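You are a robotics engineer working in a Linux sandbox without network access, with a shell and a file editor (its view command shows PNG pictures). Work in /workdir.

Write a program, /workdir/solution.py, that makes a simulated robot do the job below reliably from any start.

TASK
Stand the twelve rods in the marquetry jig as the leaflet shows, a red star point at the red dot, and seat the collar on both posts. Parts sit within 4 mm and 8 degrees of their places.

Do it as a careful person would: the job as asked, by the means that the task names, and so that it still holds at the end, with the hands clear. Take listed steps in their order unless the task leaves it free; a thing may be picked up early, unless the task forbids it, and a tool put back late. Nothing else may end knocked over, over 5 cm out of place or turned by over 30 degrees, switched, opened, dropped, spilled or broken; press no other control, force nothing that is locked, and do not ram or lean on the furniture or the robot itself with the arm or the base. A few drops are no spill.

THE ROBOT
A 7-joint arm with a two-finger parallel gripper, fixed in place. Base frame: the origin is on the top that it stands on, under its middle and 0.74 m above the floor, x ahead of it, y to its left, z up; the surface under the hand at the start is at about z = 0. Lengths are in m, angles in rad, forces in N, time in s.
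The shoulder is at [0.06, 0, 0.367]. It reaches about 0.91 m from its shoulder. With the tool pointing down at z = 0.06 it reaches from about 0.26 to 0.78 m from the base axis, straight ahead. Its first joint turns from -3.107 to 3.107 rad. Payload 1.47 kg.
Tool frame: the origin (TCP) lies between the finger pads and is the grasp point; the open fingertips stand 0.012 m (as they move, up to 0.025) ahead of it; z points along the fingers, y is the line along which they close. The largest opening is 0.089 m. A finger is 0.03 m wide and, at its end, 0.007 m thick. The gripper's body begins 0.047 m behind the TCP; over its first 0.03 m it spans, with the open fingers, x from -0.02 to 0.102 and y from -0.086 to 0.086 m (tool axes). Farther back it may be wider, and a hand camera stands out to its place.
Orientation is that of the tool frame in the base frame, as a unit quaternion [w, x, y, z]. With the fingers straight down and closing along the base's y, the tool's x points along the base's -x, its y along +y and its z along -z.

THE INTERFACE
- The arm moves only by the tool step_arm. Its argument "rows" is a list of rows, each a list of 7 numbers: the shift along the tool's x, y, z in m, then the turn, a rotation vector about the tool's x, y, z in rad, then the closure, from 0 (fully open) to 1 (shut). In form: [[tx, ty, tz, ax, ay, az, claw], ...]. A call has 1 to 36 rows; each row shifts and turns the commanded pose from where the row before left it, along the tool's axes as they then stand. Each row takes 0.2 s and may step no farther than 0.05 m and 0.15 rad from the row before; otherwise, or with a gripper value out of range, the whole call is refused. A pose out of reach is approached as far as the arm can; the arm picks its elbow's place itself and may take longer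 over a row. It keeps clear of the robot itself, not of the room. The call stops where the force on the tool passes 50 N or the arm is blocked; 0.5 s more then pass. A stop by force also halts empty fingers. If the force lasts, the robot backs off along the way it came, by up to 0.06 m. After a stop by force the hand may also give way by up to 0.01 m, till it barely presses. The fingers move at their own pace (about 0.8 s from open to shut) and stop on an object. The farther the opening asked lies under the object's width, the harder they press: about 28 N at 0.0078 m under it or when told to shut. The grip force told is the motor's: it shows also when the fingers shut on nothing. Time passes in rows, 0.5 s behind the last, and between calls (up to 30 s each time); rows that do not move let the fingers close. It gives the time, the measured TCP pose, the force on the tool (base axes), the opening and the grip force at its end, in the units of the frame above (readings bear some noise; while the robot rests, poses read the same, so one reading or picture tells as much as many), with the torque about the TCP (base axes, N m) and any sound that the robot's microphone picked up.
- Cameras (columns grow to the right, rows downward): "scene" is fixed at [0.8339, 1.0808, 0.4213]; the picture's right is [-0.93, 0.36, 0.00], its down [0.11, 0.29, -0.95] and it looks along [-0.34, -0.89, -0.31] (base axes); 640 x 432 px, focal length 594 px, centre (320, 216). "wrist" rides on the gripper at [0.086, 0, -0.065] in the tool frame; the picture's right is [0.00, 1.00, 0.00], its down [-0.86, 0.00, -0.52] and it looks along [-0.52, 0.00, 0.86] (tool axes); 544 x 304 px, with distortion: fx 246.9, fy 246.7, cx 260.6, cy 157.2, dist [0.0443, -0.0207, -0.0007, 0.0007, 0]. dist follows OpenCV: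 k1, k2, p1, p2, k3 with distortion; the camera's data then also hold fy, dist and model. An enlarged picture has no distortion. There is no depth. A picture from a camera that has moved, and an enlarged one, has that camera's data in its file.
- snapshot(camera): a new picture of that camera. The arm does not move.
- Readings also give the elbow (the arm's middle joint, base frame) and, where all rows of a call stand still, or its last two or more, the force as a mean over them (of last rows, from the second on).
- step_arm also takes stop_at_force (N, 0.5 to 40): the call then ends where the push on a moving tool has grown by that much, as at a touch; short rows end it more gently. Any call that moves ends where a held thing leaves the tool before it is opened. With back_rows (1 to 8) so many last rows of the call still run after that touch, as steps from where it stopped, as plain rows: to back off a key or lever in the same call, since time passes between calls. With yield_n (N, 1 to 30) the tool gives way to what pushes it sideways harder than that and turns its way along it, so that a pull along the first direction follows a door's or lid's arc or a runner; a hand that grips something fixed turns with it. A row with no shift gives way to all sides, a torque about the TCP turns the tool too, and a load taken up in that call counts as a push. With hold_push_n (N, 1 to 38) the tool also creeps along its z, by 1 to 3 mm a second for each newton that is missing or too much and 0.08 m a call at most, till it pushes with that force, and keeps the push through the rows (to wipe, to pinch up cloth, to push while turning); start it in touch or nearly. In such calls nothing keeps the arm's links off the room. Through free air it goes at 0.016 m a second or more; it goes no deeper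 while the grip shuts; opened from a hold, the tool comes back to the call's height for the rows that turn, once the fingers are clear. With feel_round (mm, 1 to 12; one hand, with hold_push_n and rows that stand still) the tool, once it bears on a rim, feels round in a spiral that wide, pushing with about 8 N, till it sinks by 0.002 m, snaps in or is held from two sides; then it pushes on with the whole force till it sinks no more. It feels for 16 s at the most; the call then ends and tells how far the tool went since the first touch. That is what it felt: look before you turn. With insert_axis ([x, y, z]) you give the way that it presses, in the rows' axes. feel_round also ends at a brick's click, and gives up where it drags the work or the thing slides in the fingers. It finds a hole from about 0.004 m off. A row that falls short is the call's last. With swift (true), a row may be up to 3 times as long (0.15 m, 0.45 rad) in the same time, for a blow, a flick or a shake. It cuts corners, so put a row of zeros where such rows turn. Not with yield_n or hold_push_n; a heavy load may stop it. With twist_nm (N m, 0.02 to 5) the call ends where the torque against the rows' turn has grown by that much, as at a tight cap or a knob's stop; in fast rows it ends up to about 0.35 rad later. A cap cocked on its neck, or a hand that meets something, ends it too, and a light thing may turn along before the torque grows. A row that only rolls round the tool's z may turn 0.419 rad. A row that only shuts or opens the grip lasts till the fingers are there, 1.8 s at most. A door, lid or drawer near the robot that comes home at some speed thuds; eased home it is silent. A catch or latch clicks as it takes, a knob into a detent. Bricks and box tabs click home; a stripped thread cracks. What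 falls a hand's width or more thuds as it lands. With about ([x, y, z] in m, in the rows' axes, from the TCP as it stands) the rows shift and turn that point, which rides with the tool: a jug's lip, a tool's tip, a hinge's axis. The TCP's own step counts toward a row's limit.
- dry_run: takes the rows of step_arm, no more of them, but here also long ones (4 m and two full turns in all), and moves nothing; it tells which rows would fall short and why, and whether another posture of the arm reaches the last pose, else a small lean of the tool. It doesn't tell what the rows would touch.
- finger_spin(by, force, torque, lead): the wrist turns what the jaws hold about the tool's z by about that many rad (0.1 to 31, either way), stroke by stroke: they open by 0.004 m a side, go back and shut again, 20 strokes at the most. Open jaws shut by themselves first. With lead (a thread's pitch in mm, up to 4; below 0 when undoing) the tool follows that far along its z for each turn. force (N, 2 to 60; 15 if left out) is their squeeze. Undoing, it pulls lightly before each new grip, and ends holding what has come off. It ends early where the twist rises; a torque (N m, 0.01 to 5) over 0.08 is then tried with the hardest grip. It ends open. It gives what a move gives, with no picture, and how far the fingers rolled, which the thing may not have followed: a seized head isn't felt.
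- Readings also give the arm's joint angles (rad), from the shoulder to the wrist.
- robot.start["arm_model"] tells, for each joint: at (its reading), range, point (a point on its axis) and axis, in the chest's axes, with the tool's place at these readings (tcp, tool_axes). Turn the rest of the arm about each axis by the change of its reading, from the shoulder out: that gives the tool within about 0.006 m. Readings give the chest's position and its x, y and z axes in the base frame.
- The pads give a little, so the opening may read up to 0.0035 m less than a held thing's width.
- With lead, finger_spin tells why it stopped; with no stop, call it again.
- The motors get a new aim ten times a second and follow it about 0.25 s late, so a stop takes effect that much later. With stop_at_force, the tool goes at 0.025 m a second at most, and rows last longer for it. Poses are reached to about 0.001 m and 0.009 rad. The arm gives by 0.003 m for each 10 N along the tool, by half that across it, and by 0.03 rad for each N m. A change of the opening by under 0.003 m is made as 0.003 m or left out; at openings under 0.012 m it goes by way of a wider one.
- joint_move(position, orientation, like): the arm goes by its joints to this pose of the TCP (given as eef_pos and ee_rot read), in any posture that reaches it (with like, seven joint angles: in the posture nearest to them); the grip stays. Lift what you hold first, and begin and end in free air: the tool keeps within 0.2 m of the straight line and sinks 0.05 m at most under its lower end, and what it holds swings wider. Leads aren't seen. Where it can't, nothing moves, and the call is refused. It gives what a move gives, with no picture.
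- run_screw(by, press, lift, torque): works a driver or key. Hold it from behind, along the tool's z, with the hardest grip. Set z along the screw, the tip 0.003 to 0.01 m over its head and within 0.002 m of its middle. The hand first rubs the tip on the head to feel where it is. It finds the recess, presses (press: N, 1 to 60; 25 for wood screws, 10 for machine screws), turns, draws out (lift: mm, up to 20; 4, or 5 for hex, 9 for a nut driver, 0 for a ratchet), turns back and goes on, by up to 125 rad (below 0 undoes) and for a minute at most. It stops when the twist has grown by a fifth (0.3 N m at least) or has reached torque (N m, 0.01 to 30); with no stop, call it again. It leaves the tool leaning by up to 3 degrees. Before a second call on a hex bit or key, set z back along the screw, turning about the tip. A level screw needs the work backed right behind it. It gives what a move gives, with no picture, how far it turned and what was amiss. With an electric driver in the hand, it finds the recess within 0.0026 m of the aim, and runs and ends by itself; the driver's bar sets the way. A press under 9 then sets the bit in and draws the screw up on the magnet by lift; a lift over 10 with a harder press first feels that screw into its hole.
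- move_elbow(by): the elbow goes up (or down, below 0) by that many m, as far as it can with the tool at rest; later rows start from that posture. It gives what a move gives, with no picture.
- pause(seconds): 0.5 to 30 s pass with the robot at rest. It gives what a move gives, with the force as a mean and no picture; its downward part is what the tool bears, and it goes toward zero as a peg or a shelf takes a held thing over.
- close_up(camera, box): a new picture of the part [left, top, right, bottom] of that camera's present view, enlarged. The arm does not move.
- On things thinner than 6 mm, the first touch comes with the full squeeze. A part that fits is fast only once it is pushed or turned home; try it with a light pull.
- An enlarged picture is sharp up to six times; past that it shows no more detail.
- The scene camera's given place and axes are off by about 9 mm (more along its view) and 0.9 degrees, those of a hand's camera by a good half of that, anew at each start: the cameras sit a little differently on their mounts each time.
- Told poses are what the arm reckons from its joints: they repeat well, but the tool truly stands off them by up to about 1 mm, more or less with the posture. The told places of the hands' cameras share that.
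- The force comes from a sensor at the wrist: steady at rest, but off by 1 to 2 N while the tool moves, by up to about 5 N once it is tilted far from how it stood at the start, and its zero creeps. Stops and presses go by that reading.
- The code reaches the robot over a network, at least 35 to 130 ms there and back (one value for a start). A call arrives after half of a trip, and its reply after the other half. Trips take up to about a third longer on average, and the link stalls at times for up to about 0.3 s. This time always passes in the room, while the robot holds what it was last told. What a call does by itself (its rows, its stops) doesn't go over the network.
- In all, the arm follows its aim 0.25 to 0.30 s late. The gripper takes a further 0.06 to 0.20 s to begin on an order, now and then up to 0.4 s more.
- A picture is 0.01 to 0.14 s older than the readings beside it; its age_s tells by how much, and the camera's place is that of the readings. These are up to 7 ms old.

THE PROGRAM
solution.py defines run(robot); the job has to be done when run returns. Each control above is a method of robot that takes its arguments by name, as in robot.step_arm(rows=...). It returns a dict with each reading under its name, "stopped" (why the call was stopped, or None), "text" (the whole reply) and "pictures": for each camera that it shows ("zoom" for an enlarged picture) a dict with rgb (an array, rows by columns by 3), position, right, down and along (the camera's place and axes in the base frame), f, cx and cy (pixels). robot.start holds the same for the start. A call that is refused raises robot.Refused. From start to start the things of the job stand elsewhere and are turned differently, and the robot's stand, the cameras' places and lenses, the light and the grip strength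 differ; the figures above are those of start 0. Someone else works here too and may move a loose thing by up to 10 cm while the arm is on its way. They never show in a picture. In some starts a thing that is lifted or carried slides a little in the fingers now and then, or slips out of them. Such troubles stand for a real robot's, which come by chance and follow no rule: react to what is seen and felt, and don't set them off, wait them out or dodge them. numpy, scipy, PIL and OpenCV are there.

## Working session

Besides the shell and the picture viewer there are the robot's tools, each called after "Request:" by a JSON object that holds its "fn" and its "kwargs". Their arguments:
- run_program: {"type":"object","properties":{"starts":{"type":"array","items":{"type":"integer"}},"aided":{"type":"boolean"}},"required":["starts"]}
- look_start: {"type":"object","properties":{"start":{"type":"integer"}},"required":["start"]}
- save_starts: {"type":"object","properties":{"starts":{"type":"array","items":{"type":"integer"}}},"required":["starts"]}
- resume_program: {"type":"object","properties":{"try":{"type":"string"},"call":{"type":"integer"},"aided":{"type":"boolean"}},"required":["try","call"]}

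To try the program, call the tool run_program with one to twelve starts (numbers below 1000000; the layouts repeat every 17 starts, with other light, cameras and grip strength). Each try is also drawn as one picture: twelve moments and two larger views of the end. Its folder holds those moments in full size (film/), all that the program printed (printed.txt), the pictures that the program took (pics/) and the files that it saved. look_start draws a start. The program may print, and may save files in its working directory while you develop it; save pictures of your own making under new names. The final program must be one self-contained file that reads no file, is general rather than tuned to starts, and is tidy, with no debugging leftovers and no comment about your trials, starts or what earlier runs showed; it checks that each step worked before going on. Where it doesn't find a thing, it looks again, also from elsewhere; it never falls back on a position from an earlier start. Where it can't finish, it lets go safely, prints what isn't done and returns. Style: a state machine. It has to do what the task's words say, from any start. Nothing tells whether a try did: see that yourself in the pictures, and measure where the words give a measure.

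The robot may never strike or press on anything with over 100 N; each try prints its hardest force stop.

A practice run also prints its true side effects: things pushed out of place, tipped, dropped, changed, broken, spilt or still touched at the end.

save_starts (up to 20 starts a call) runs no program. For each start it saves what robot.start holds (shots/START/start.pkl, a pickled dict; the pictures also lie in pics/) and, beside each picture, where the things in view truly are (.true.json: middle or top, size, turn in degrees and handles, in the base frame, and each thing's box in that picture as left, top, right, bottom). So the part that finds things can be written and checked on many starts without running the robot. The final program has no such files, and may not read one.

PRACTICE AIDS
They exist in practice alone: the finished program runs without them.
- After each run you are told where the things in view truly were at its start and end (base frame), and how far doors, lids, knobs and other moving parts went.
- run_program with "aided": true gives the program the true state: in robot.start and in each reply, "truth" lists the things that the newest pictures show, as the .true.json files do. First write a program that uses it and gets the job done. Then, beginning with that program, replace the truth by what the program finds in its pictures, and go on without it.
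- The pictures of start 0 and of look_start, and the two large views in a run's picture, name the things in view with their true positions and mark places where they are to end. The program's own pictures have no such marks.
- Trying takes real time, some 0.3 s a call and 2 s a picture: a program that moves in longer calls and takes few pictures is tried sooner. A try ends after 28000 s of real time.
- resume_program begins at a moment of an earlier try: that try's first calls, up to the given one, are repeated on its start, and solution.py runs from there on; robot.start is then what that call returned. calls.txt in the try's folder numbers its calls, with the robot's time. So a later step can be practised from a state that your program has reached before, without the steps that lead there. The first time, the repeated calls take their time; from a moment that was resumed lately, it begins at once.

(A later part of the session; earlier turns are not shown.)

View /workdir/dev/z.png

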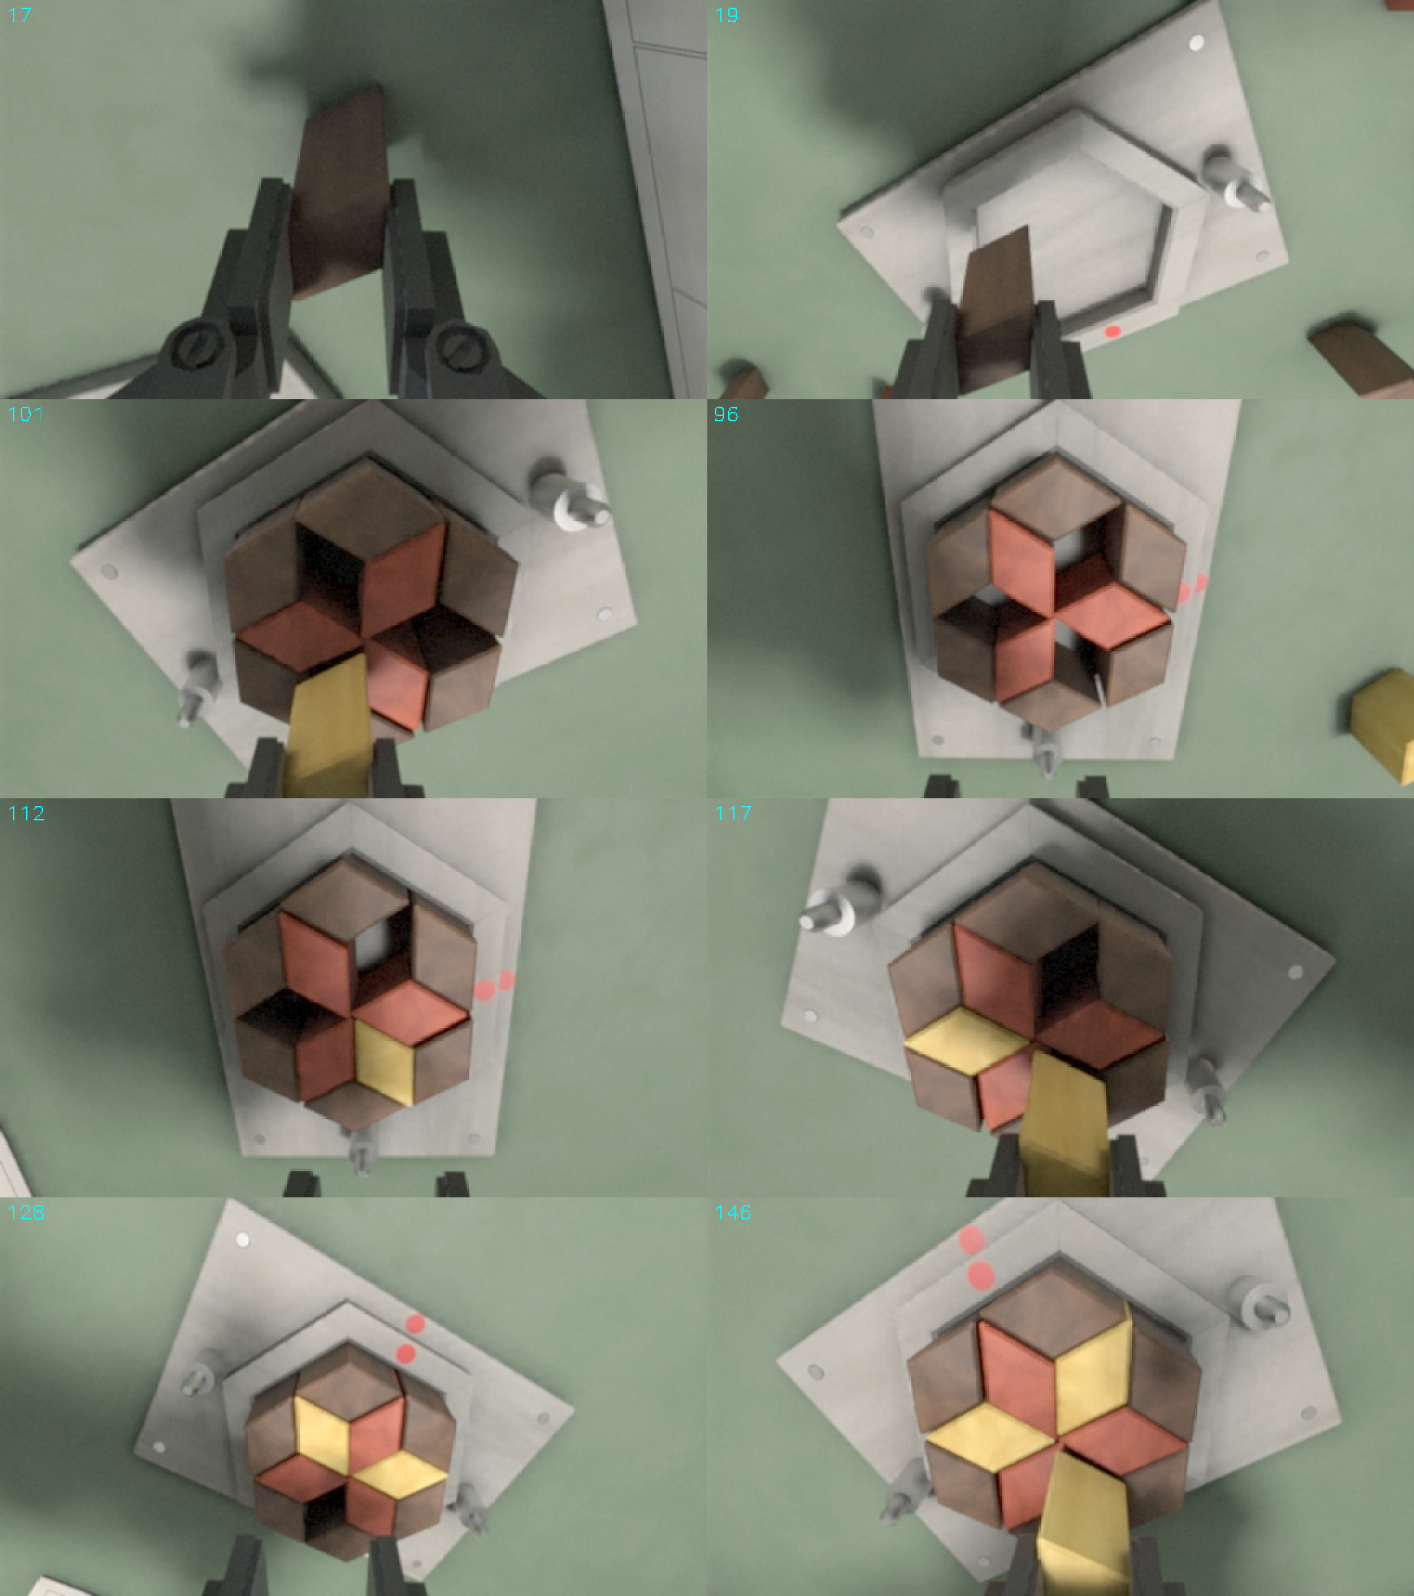

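```bash
cd /workdir && ls -la . src dev runs && wc -l src/*.py
```

```text
.:
total 132
drwxr-xr-x  9 agent agent  4096 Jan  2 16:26 .
drwxr-xr-x 22 root  root   4096 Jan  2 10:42 ..
drwxr-xr-x  2 agent agent  4096 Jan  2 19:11 dev
drwxr-xr-x  2 agent agent  4096 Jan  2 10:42 pics
drwxr-xr-x 28 agent agent  4096 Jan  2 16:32 runs
drwxr-xr-x 19 agent agent  4096 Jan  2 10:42 shots
-rw-r--r--  1 agent agent 89952 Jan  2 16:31 solution.py
drwxr-xr-x  2 agent agent  4096 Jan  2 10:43 src
drwxr-xr-x  2 agent agent  4096 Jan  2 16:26 src_015
drwxr-xr-x  3 agent agent  4096 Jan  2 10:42 start0

dev:
total 17540
drwxr-xr-x 2 agent agent    4096 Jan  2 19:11 .
drwxr-xr-x 9 agent agent    4096 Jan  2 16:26 ..
-rw-r--r-- 1 agent agent   84471 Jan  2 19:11 _s.py
-rw-r--r-- 1 agent agent    1945 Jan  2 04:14 ba0.py
-rw-r--r-- 1 agent agent    2018 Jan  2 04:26 bp.py
-rw-r--r-- 1 agent agent    1268 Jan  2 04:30 col.py
-rw-r--r-- 1 agent agent     426 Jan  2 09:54 cut.py
-rw-r--r-- 1 agent agent    2042 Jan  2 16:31 debug.py
-rw-r--r-- 1 agent agent    1412 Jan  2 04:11 e1.py
-rw-r--r-- 1 agent agent    1329 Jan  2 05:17 e10.py
-rw-r--r-- 1 agent agent    2677 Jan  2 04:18 e2.py
-rw-r--r-- 1 agent agent     437 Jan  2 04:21 e3.py
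-rw-r--r-- 1 agent agent     700 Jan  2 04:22 e4.py
-rw-r--r-- 1 agent agent    1249 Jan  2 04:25 e5.py
-rw-r--r-- 1 agent agent    1039 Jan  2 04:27 e6.py
-rw-r--r-- 1 agent agent     571 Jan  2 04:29 e7.py
-rw-r--r-- 1 agent agent     457 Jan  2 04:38 e8.py
-rw-r--r-- 1 agent agent    1654 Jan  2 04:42 e9.py
-rw-r--r-- 1 agent agent    4974 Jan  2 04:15 edgeba.py
-rw-r--r-- 1 agent agent    2631 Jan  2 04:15 fitjig.py
-rw-r--r-- 1 agent agent     839 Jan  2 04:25 grid.py
-rw-r--r-- 1 agent agent    3439 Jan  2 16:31 hooks.py
-rw-r--r-- 1 agent agent     733 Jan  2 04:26 k1.py
-rw-r--r-- 1 agent agent     777 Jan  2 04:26 kin.py
-rw-r--r-- 1 agent agent    1812 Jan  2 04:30 leaf.py
-rw-r--r-- 1 agent agent    2999 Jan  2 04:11 lib0.py
-rw-r--r-- 1 agent agent     225 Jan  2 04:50 mk.sh
-rw-r--r-- 1 agent agent    1317 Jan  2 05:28 mkres.py
-rw-r--r-- 1 agent agent     517 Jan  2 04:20 mont.py
-rw-r--r-- 1 agent agent    2430 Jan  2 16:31 off.py
-rw-r--r-- 1 agent agent     491 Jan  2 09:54 pm.py
-rw-r--r-- 1 agent agent 3522644 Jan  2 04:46 px.pkl
-rw-r--r-- 1 agent agent    1325 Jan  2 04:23 q.py
-rw-r--r-- 1 agent agent 2310729 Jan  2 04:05 scene_a.png
-rw-r--r-- 1 agent agent 2355813 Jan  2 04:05 scene_b.png
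-rw-r--r-- 1 agent agent 2150579 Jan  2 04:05 scene_c.png
-rw-r--r-- 1 agent agent     242 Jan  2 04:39 t1.py
-rw-r--r-- 1 agent agent     493 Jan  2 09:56 t10.py
-rw-r--r-- 1 agent agent     655 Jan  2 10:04 t11.py
-rw-r--r-- 1 agent agent     872 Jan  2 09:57 t12.py
-rw-r--r-- 1 agent agent    1390 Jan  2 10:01 t13.py
-rw-r--r-- 1 agent agent    1056 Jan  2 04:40 t2.py
-rw-r--r-- 1 agent agent     957 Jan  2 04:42 t3.py
-rw-r--r-- 1 agent agent    1354 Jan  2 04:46 t4.py
-rw-r--r-- 1 agent agent    2157 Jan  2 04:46 t5.py
-rw-r--r-- 1 agent agent     969 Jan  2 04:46 t6.py
-rw-r--r-- 1 agent agent     533 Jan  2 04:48 t7.py
-rw-r--r-- 1 agent agent     536 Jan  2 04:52 t8.py
-rw-r--r-- 1 agent agent     474 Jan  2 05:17 t9.py
-rw-r--r-- 1 agent agent     627 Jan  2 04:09 tab.py
-rw-r--r-- 1 agent agent     107 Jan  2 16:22 u1.py
-rw-r--r-- 1 agent agent     218 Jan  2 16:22 u2.py
-rw-r--r-- 1 agent agent     730 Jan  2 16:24 u3.py
-rw-r--r-- 1 agent agent     828 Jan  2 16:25 u4.py
-rw-r--r-- 1 agent agent     662 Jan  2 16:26 u5.py
-rw-r--r-- 1 agent agent     620 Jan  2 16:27 u6.py
-rw-r--r-- 1 agent agent    1022 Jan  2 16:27 u7.py
-rw-r--r-- 1 agent agent     605 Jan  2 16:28 u8.py
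-rw-r--r-- 1 agent agent     322 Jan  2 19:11 v1.py
-rw-r--r-- 1 agent agent 3943256 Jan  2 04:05 wrist_all.png
-rw-r--r-- 1 agent agent 2401379 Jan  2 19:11 z.png
-rw-r--r-- 1 agent agent  944609 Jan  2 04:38 z2.png

runs:
total 112
drwxr-xr-x 28 agent agent 4096 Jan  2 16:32 .
drwxr-xr-x  9 agent agent 4096 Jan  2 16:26 ..
drwxr-xr-x  2 agent agent 4096 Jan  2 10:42 002_start0
drwxr-xr-x  2 agent agent 4096 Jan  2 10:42 003_start0
drwxr-xr-x  2 agent agent 4096 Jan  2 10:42 004_start0
drwxr-xr-x  2 agent agent 4096 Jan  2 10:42 005_start0
drwxr-xr-x  2 agent agent 4096 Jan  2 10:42 006_start0
drwxr-xr-x  2 agent agent 4096 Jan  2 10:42 006_start13
drwxr-xr-x  2 agent agent 4096 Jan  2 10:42 007_start0
drwxr-xr-x  2 agent agent 4096 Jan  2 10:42 008_start0
drwxr-xr-x  2 agent agent 4096 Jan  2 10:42 009_start15
drwxr-xr-x  2 agent agent 4096 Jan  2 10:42 010_start2
drwxr-xr-x  2 agent agent 4096 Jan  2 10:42 010_start5
drwxr-xr-x  2 agent agent 4096 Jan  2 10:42 010_start6
drwxr-xr-x  2 agent agent 4096 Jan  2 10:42 010_start9
drwxr-xr-x  2 agent agent 4096 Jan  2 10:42 011_start0
drwxr-xr-x  2 agent agent 4096 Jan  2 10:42 011_start13
drwxr-xr-x  2 agent agent 4096 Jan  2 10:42 011_start2
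drwxr-xr-x  2 agent agent 4096 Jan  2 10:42 011_start5
drwxr-xr-x  2 agent agent 4096 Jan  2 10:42 011_start6
drwxr-xr-x  2 agent agent 4096 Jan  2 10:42 012_start0
drwxr-xr-x  2 agent agent 4096 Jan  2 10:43 013_start0
drwxr-xr-x  2 agent agent 4096 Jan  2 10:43 014_start0
drwxr-xr-x  2 agent agent 4096 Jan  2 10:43 015_start1
drwxr-xr-x  2 agent agent 4096 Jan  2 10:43 015_start2
drwxr-xr-x  2 agent agent 4096 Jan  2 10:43 015_start3
drwxr-xr-x  2 agent agent 4096 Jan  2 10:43 015_start4
drwxr-xr-x  4 agent agent 4096 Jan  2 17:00 016_start1

src:
total 112
drwxr-xr-x 2 agent agent  4096 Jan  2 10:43 .
drwxr-xr-x 9 agent agent  4096 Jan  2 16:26 ..
-rw-r--r-- 1 agent agent  3222 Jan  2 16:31 10_base.py
-rw-r--r-- 1 agent agent  6161 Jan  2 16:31 20_shapes.py
-rw-r--r-- 1 agent agent  6235 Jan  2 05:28 30_arm.py
-rw-r--r-- 1 agent agent  5535 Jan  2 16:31 40_views.py
-rw-r--r-- 1 agent agent 11289 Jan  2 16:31 50_finders.py
-rw-r--r-- 1 agent agent  6371 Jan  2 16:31 55_rods.py
-rw-r--r-- 1 agent agent  8874 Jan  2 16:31 60_planner.py
-rw-r--r-- 1 agent agent  7156 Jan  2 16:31 65_grips.py
-rw-r--r-- 1 agent agent  8476 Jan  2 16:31 70_bench.py
-rw-r--r-- 1 agent agent 21152 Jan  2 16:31 80_job.py
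  103 src/10_base.py
  143 src/20_shapes.py
  139 src/30_arm.py
  119 src/40_views.py
  223 src/50_finders.py
  130 src/55_rods.py
  178 src/60_planner.py
  163 src/65_grips.py
  164 src/70_bench.py
  433 src/80_job.py
 1795 total
```

```bash
cd /workdir && cat src/10_base.py src/20_shapes.py src/30_arm.py src/40_views.py
```

```text
"""Assemble the marquetry block: twelve rhombic rods into the jig, then the collar.

The hand camera is calibrated on the jig, every part is found by fitting its known
shape to the pictures, and a state machine picks, places and checks one part at a time.
"""
from dataclasses import dataclass
from functools import cached_property
from itertools import islice, product

import cv2
import numpy as np
from scipy.ndimage import map_coordinates
from scipy.spatial import ConvexHull, cKDTree
from scipy.spatial.distance import cdist
from scipy.spatial.transform import Rotation

MM = 1e-3
DEG = np.pi / 180
UP = np.array([0, 0, 1.0])


class Trouble(Exception):
    """A step did not go as planned."""


# ---------------------------------------------------------------- frames

def frame(position=(0, 0, 0), turn=(0, 0, 0)):
    """A 4x4 pose from a position and a rotation vector; stacks of them give a stack of poses."""
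    position, turn = np.broadcast_arrays(np.array(position, float), np.array(turn, float))
    pose = np.tile(np.eye(4), (*turn.shape[:-1], 1, 1))
    pose[..., :3, :3] = Rotation.from_rotvec(turn.reshape(-1, 3).copy()).as_matrix().reshape(*turn.shape, 3)
    pose[..., :3, 3] = position
    return pose


def flat(x, y, yaw=0.0, z=0.0):
    return frame((x, y, z), (0, 0, yaw))


def raised(pose, by):
    return frame(np.multiply.outer(by, UP)) @ pose


def inverse(pose):
    return np.linalg.inv(pose)


def nudged(pose, change):
    """The pose shifted and turned about its own origin, both in its parent's axes."""
    result = frame(turn=change[..., 3:]) @ pose
    result[..., :3, 3] = pose[..., :3, 3] + change[..., :3]
    return result


def variants(pose, axes, steps):
    """The pose shifted and turned along the axes by every combination of six lists of steps."""
    changes = np.array(list(product(*map(np.atleast_1d, steps))), float)
    return axes @ frame(changes[:, :3], changes[:, 3:]) @ inverse(axes) @ pose


def carry(pose, points):
    """Points of a frame in its parent's axes; a stack of poses gives a stack of point sets."""
    return points @ np.swapaxes(pose[..., :3, :3], -1, -2) + pose[..., None, :3, 3]


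def turn_of(pose):
    return Rotation.from_matrix(pose[..., :3, :3]).as_rotvec()


def yaw_of(pose):
    return np.arctan2(pose[1, 0], pose[0, 0])


def tilt_of(pose):
    """The angle between the frame's z and the vertical, whichever way up it is."""
    return np.arccos(min(1.0, abs(pose[2, 2])))


def wrap(angle, period=2 * np.pi):
    return (angle + period / 2) % period - period / 2


def heading(angle):
    return np.array([np.cos(angle), np.sin(angle), 0.0])


def apart(a, b):
    """The level distance between two poses."""
    return np.linalg.norm(a[:2, 3] - b[:2, 3])


def blend(a, b, share):
    """The pose that lies a share of the straight way from a to b."""
    pose = a @ frame(turn=share * turn_of(inverse(a) @ b))
    pose[:3, 3] = a[:3, 3] + share * (b[:3, 3] - a[:3, 3])
    return pose


def hand_down(position, yaw, pitch=0.0):
    """A tool pose with the fingers down and the camera toward yaw; pitch swings the fingers that way."""
    return frame(position, (0, 0, yaw)) @ frame(turn=(np.pi, 0, 0)) @ frame(turn=(0, pitch, 0))

# ---------------------------------------------------------------- shapes

class Shape:
    """A body made of convex blocks, with points on the edges that show in a picture."""

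    def __init__(self, blocks, lines=(), spacing=4 * MM, margin=0.0):
        self.blocks = [np.array(block, float) for block in blocks]
        self.corners = np.vstack(self.blocks)
        self.lines = lines
        self.spacing, self.margin = spacing, margin

    @cached_property
    def planes(self):
        return [np.unique(ConvexHull(block).equations.round(6), axis=0) for block in self.blocks]

    @cached_property
    def edges(self):
        """Points along the lines, and the same points moved a little farther along them."""
        points, ahead = [], []
        for start, end in self.lines:
            length = np.linalg.norm(end - start)
            count = int(np.clip(length / self.spacing, 1, 14))
            points.append(start + np.outer((np.arange(count) + 1) / (count + 1), end - start))
            ahead.append(points[-1] + 0.1 * MM * (end - start) / length)
        return np.vstack(points), np.vstack(ahead)

    @cached_property
    def skin(self):
        """Points all over the surface."""
        points = [self.corners]
        for block in self.blocks:
            for a, b, c in block[ConvexHull(block).simplices]:
                count = int(np.linalg.norm([b - a, c - b, a - c], axis=1).max() / self.spacing) + 1
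                u, v = np.tril_indices(count + 1)
                points.append(a + np.outer(u / count, b - a) + np.outer(v / count, c - b))
        points = np.vstack(points)
        return points[np.unique(np.round(points / self.spacing), axis=0, return_index=True)[1]]

    def hides(self, points, eye, margin):
        """Which points the body, grown by the margin, hides from the eye (all in its own frame)."""
        hidden = np.zeros(len(points), bool)
        for planes in self.planes:
            room = margin - planes[:, 3] - points @ planes[:, :3].T
            rate = (eye - points) @ planes[:, :3].T + 1e-12
            enter = np.where(rate < 0, room / rate, 0).max(1)
            leave = np.where(rate > 0, room / rate, 1).min(1)
            hidden |= enter < leave
        return hidden


def level(outline, z):
    """An outline given in mm, laid at a height given in mm."""
    return np.c_[outline, np.full(len(outline), z)] * MM


def prism(outline, low, high):
    return np.vstack([level(outline, low), level(outline, high)])


def loop(outline, z):
    points = level(outline, z)
    return list(zip(points, np.roll(points, -1, 0)))


def circle(x, y, radius, count=12):
    angles = np.arange(count) * 2 * np.pi / count
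    return np.c_[x + radius * np.cos(angles), y + radius * np.sin(angles)]


def hexagon(apothem):
    return circle(0, 0, apothem / np.cos(30 * DEG), 6)


def oblong(left, right, near, far):
    return np.array([[left, near], [right, near], [right, far], [left, far]], float)


def wall(inner, outer, low, high):
    inside, outside = hexagon(inner), hexagon(outer)
    return [prism(np.array([inside[k - 1], inside[k], outside[k], outside[k - 1]]), low, high) for k in range(6)]


ROD_WIDTH, ROD_LENGTH = 23.66 * MM, 50 * MM
JIG_FLOOR, ROD_TOPS, COLLAR_SEAT = 12 * MM, 62 * MM, 38 * MM
TAB_WIDTH, TAB_PLACE, RING_WIDTH = 24 * MM, 85 * MM, 8.9 * MM
RHOMBUS = np.array([[22.9, -0.45], [22.9, 0.45], [0, 13.65], [-22.9, 0.45], [-22.9, -0.45], [0, -13.65]])
PLATE = oblong(-104.5, 104.5, -74.7, 74.7)
TABS = [oblong(64, 99.7, -12, 12), oblong(-99.7, -64, -12, 12)]
DOTS = np.array([[0, 57.2, 28.1], [0, 69.45, 12.4]])

ROD = Shape(
    [prism(RHOMBUS, -23.8, 23.8)],
    [line for z in (-23.8, 23.8) for line in loop(RHOMBUS, z) if np.linalg.norm(line[1] - line[0]) > 5 * MM]
    + list(zip(level(RHOMBUS, -23.8), level(RHOMBUS, 23.8))),
    spacing=3 * MM)
JIG = Shape(
    [prism(PLATE, 0, 11), *wall(48.75, 63.7, 12, 26), *wall(50.4, 63.7, 26, 28)]
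    + [prism(circle(x, 0, radius), 12, top) for x in (-84, 84) for radius, top in ((8, 38), (4, 55))],
    loop(PLATE, 11) + loop(hexagon(48.75), 12) + loop(hexagon(48.75), 26) + loop(hexagon(63.7), 28)
    + [line for x in (-84, 84) for line in loop(circle(x, 0, 8.25), 38)]
    + [line for x in (-91.8, 91.8) for y in (-62, 62) for line in loop(circle(x, y, 3.2, 8), 12.3)]
    + [line for x, y, z in DOTS for line in loop(circle(x, y, 5.05), z)])
COLLAR = Shape(
    wall(49, 57.9, 3, 13) + wall(52, 57.9, 0, 3) + [prism(tab, 0, 12.5) for tab in TABS],
    loop(hexagon(49), 13) + loop(hexagon(49), 3) + loop(hexagon(57.9), 13) + loop(hexagon(57.9), 0)
    + [line for tab in TABS for z in (0, 12.5) for line in loop(tab, z)])
LEAFLET = Shape(
    [np.array([[x, y, z] for x in (-0.21, 0.21) for y, z in ((-0.096, 0), (0.096, 0), (0.052, 0.265))])],
    spacing=12 * MM, margin=10 * MM)
STAND = Shape(
    [prism(oblong(-138, 138, -135, 215), 70, 100), prism(circle(0, 0, 128), 0, 70),
     prism(circle(-100, 170, 28), 100, 900), prism(circle(60, 0, 68), 100, 400)],
    spacing=12 * MM, margin=6 * MM)

ROD_TURNS = frame(turn=np.pi * np.array([[0, 0, 0], [0, 0, 1], [1, 0, 0], [0, 1, 0]]))
COLLAR_TURNS = ROD_TURNS[:2]


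def tip_ahead(gap):
    """How far the fingertips stand ahead of the TCP."""
    return np.interp(gap / MM, [0, 24, 31, 44, 62, 89], [24.4, 25.2, 25.2, 23.8, 20.8, 12.5]) * MM


def hand_boxes(gap):
    """The hand's half on the tool's +y side, as boxes (x, x, y, y, z, z in mm)."""
    pad, tip = gap / 2 / MM, tip_ahead(gap) / MM
    return np.array([
        [-15, 15, pad, pad + 7, tip - 11, tip],
        [-15, 15, pad, pad + 14, tip - 45, tip - 11],
        [-18, 18, pad, pad + 32, tip - 60, tip - 40],
        [-20, 20, 0, min(pad + 50, 87), -95, tip - 58],
        [-38, 38, 0, 52, -170, -47],
        [0, 108, 0, 48, -90, -47],
        [-57, 0, 0, 35, -127, -80]])


def fingers(gap):
    """The part of the hand that its camera sees."""
    pad, tip = gap / 2 / MM, tip_ahead(gap) / MM
    return Shape([np.vstack([level(oblong(-15, 15, side * pad, side * (pad + thickness)), tip - back)
                             for thickness, back in ((8, 0), (15, 11), (20, 55))]) for side in (-1, 1)])



# ---------------------------------------------------------------- the arm

FULL_GAP = 0.089
STRETCHED = 0.55


def tool_pose(reading):
    w, x, y, z = reading["ee_rot"]
    return frame(reading["eef_pos"], Rotation.from_quat([x, y, z, w]).as_rotvec())


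class Kinematics:
    """Forward and inverse kinematics, for many postures at once."""

    def __init__(self, start):
        model = start["arm_model"]
        axes, origin = np.array(start["chest axes"]).T, np.array(start["chest position"])
        self.zero = np.array(model["at"])
        self.low, self.high = np.array(model["range"]).T
        self.points = np.array(model["point"]) @ axes.T + origin
        self.axes = np.array(model["axis"]) @ axes.T
        self.axes /= np.linalg.norm(self.axes, axis=1, keepdims=True)
        self.tool = np.eye(4)
        self.tool[:3, :3] = Rotation.from_matrix(axes @ np.array(model["tool_axes"]).T).as_matrix()
        self.tool[:3, 3] = axes @ model["tcp"] + origin
        self.shoulder = self.points[0]
        self.cross = np.array([np.cross(np.eye(3), axis) for axis in self.axes])

    def forward(self, postures):
        """Tool poses, and a point on each joint's axis with that axis."""
        angles = np.atleast_2d(postures) - self.zero
        pose = np.tile(np.eye(4), (len(angles), 1, 1))
        points, axes = [], []
        for point, axis, cross, angle in zip(self.points, self.axes, self.cross, angles.T):
            points.append(pose[:, :3, :3] @ point + pose[:, :3, 3])
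            axes.append(pose[:, :3, :3] @ axis)
            step = np.tile(np.eye(4), (len(angles), 1, 1))
            step[:, :3, :3] += (np.sin(angle)[:, None, None] * cross
                                + (1 - np.cos(angle))[:, None, None] * (cross @ cross))
            step[:, :3, 3] = point - step[:, :3, :3] @ point
            pose = pose @ step
        return pose @ self.tool, np.stack(points, 1), np.stack(axes, 1)

    def azimuth(self, position):
        offset = position[..., :2] - self.shoulder[:2]
        return np.arctan2(offset[..., 1], offset[..., 0])

    def radius(self, position):
        return np.linalg.norm(position[..., :2] - self.shoulder[:2], axis=-1)

    def solve(self, poses, seeds=None):
        """Elbow-up postures for the poses, and which of them are within reach."""
        poses = np.reshape(poses, (-1, 4, 4))
        if seeds is None:
            azimuth = self.azimuth(poses[:, :3, 3] - 0.2 * poses[:, :3, 2])
            q = np.tile([0, 0.3, 0, 2.0, 0, np.pi - 2.3, 0], (len(poses), 1))
            q[:, 0] = azimuth
            q[:, 6] = wrap(azimuth - np.arctan2(poses[:, 1, 1], poses[:, 0, 1]) - np.pi / 2)
        else:
            q = np.broadcast_to(seeds, (len(poses), 7)).copy()
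        for step in range(45):
            tool, points, axes = self.forward(q)
            miss = np.c_[poses[:, :3, 3] - tool[:, :3, 3],
                         0.3 * turn_of(poses[:, :3, :3] @ np.swapaxes(tool[:, :3, :3], 1, 2))]
            slope = np.concatenate([np.cross(axes, tool[:, None, :3, 3] - points), 0.3 * axes], 2)
            upright = np.array([0, 0, 1, 0, 0.15, 0, 0]) * (2e-3 if step < 30 else 0)
            normal = slope @ np.swapaxes(slope, 1, 2) + np.diag(upright + (1e-3 if step < 30 else 1e-4))
            change = np.linalg.solve(normal, slope @ miss[..., None] - (upright * q)[..., None])[..., 0]
            q = q + change / np.maximum(1, np.abs(change).max(1, keepdims=True) / 0.4)
            if seeds is None:
                q[:, 6] = wrap(q[:, 6])
            q[:, 3] = np.maximum(q[:, 3], STRETCHED)
        reached = np.linalg.norm(miss, axis=1) < 0.5 * MM
        return q, reached & np.all((q > self.low + 0.08) & (q < self.high - 0.08), axis=1)


class Arm:
    """The robot's controls, with the commanded pose and the newest readings kept at hand."""

    def __init__(self, robot):
        self.robot = robot
        self.kinematics = Kinematics(robot.start)
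        self.reading = robot.start
        self.aim = self.pose
        self.closure = 0.0

    @property
    def pose(self):
        return tool_pose(self.reading)

    @property
    def posture(self):
        return np.array(self.reading["joint angles"])

    @property
    def gap(self):
        return self.reading["finger_gap"]

    def _take(self, reading, aim):
        self.reading = reading
        short = np.linalg.norm(self.pose[:3, 3] - aim[:3, 3]) > 4 * MM
        self.aim = self.pose if reading["stopped"] else aim
        return not (reading["stopped"] or short)

    def slide(self, pose, step=0.02, force=None):
        """Move the tool straight to a pose; tell whether it got there."""
        start = self.aim
        count = int(np.ceil(max(np.linalg.norm(pose[:3, 3] - start[:3, 3]) / step,
                                np.linalg.norm(turn_of(inverse(start) @ pose)) / 0.1, 1)))
        path = [blend(start, pose, i / count) for i in range(count + 1)]
        guard = {} if force is None else {"stop_at_force": force}
        for first in range(0, count, 36):
            part = path[first:first + 37]
            moves = [inverse(a) @ b for a, b in zip(part, part[1:])]
            rows = [[*move[:3, 3].tolist(), *turn_of(move).tolist(), self.closure] for move in moves]
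            if not self._take(self.robot.step_arm(rows=rows, **guard), part[-1]):
                return False
        return True

    def swing(self, pose, posture):
        """Move by the joints to a pose, in the given posture; tell whether the robot took the move on."""
        x, y, z, w = Rotation.from_matrix(pose[:3, :3]).as_quat().tolist()
        try:
            reading = self.robot.joint_move(position=pose[:3, 3].tolist(), orientation=[w, x, y, z],
                                            like=posture.tolist())
        except self.robot.Refused:
            return False
        if not self._take(reading, pose):
            raise Trouble(reading["stopped"] or "the arm fell short")
        return True

    def set_gap(self, gap):
        self.closure = float(np.clip(1 - gap / FULL_GAP, 0, 1))
        self._take(self.robot.step_arm(rows=[[0, 0, 0, 0, 0, 0, self.closure]]), self.aim)

    def wait(self, seconds):
        self.reading = self.robot.pause(seconds=seconds)

# ---------------------------------------------------------------- pictures

GREEN, GREY, BLACK, BROWN, RED, YELLOW, UNSEEN = range(7)
COLOUR_NAMES = {BROWN: "brown rod", RED: "red rod", YELLOW: "yellow rod", BLACK: "collar"}

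# Log red/green, log blue/green and weighted log brightness, each less that of the mat.
SWATCHES = [
    (GREEN, (0.00, 0.00, 0.00)), (GREEN, (-0.05, -0.02, -0.12)),
    (GREY, (0.18, 0.16, 0.05)), (GREY, (0.16, 0.16, -0.05)),
    (BLACK, (0.10, 0.21, -0.16)), (BLACK, (0.03, 0.12, -0.28)),
    (BROWN, (0.40, 0.04, -0.04)), (BROWN, (0.34, -0.08, -0.19)), (BROWN, (0.42, -0.18, -0.22)),
    (RED, (0.85, 0.00, -0.03)), (RED, (0.85, -0.17, -0.19)),
    (YELLOW, (0.30, -0.40, 0.08)), (YELLOW, (0.30, -0.68, -0.05))]
BRIGHTNESS_WEIGHT = 0.15


class Camera:
    """The hand camera, with what is known of its mount and of the light."""

    def __init__(self, arm):
        self.arm = arm
        self.mount = np.eye(4)
        self.mat = None

    def told_pose(self, picture):
        axes = np.array([picture["right"], picture["down"], picture["along"]]).T
        return frame(picture["position"], Rotation.from_matrix(axes).as_rotvec())

    @cached_property
    def on_tool(self):
        start = self.arm.robot.start
        return inverse(tool_pose(start)) @ self.told_pose(start["pictures"]["wrist"])

    def look(self, points=None):
        """A picture of the whole view, or enlarged to the part that holds the points."""
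        lens = self.arm.robot.start["pictures"]["wrist"]
        size = np.array(lens["rgb"].shape[1::-1])
        middle, share = size / 2, 1.0
        if points is not None:
            local = carry(inverse(self.arm.pose @ self.on_tool @ self.mount), points)
            pixels = lens["f"] * local[:, :2] / np.maximum(local[:, 2:], 0.02) + (lens["cx"], lens["cy"])
            low, high = np.clip([pixels.min(0) - 8, pixels.max(0) + 8], 0, size)
            share = np.clip(np.max((high - low) / size), 0.2, 1)
            middle = np.clip((low + high) / 2, share * size / 2, size - share * size / 2)
        box = np.r_[middle - share * size / 2, middle + share * size / 2].round().astype(int)
        picture = self.arm.robot.close_up(camera="wrist", box=box.tolist())["pictures"]["zoom"]
        return View(self, picture, self.arm.pose, self.arm.gap)

    def learn_light(self, views):
        """Take the colour of the mat from the table under the hand."""
        spots = np.c_[np.mgrid[-0.2:0.2:40j, -0.2:0.2:40j].reshape(2, -1).T + views[0].tool[:2, 3], np.zeros(1600)]
        tints = np.vstack([view.sample(view.tints, spots, np.nan) for view in views])
        self.mat = np.nanmedian(tints[tints[:, 0] < np.nanpercentile(tints[:, 0], 50)], axis=0)
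        self.mat = np.median(tints[np.linalg.norm(tints - self.mat, axis=1) < 0.15], axis=0)


class View:
    """One picture of the hand camera."""

    def __init__(self, camera, picture, tool, gap):
        self.camera, self.tool, self.fingers = camera, tool, fingers(gap)
        self.rgb = picture["rgb"].astype(np.float32)
        self.told = camera.told_pose(picture)
        self.focal = picture["f"]
        self.centre = np.array([picture["cx"], picture["cy"]]) - 0.5
        self.size = np.array(self.rgb.shape[1::-1])

    @property
    def pose(self):
        return self.told @ self.camera.mount

    def project(self, points, pose=None):
        local = carry(inverse(self.pose if pose is None else pose), points)
        return self.focal * local[..., :2] / np.maximum(local[..., 2:], 1 * MM) + self.centre

    def holds(self, pixels, border=0):
        return np.all((pixels >= border) & (pixels <= self.size - 1 - border), axis=-1)

    def sample(self, image, points, outside):
        pixels = self.project(points)
        seen = self.holds(pixels)
        values = np.full(points.shape[:-1] + image.shape[2:], outside, image.dtype)
        columns, rows = pixels[seen].round().astype(int).T
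        values[seen] = image[rows, columns]
        return values

    def cover(self, shape, pose, grow=0.0):
        """The pixels that a body covers, widened by a length at the body's distance."""
        mask = np.zeros(self.rgb.shape[:2], np.uint8)
        for block in shape.blocks:
            points = carry(pose, block)
            depth = carry(inverse(self.pose), points)[:, 2]
            if depth.max() > 0.02:
                outline = cv2.convexHull(np.clip(self.project(points), -2e4, 2e4).round().astype(np.int32))
                cv2.fillConvexPoly(mask, outline, 1)
                cv2.polylines(mask, [outline], True, 1, 1 + int(2 * grow * self.focal / np.abs(depth).mean()))
        return mask > 0

    @cached_property
    def tints(self):
        red, green, blue = cv2.GaussianBlur(np.log(self.rgb + 4), (0, 0), 0.8).transpose(2, 0, 1)
        return np.dstack([red - green, blue - green, BRIGHTNESS_WEIGHT * green])

    @cached_property
    def labels(self):
        distances = [np.square(self.tints - self.camera.mat - swatch).sum(2) for _, swatch in SWATCHES]
        labels = np.array([label for label, _ in SWATCHES], np.uint8)[np.argmin(distances, axis=0)]
        labels[self.cover(self.fingers, self.tool, 2 * MM)] = UNSEEN
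        return labels

    def rate(self, worths, rest=0.0):
        """A picture that gives each label its worth."""
        return np.array([worths.get(label, rest) for label in range(UNSEEN)] + [np.nan], np.float32)[self.labels]

    @cached_property
    def smooth(self):
        return cv2.GaussianBlur(np.sqrt(self.rgb), (0, 0), 0.7)
```

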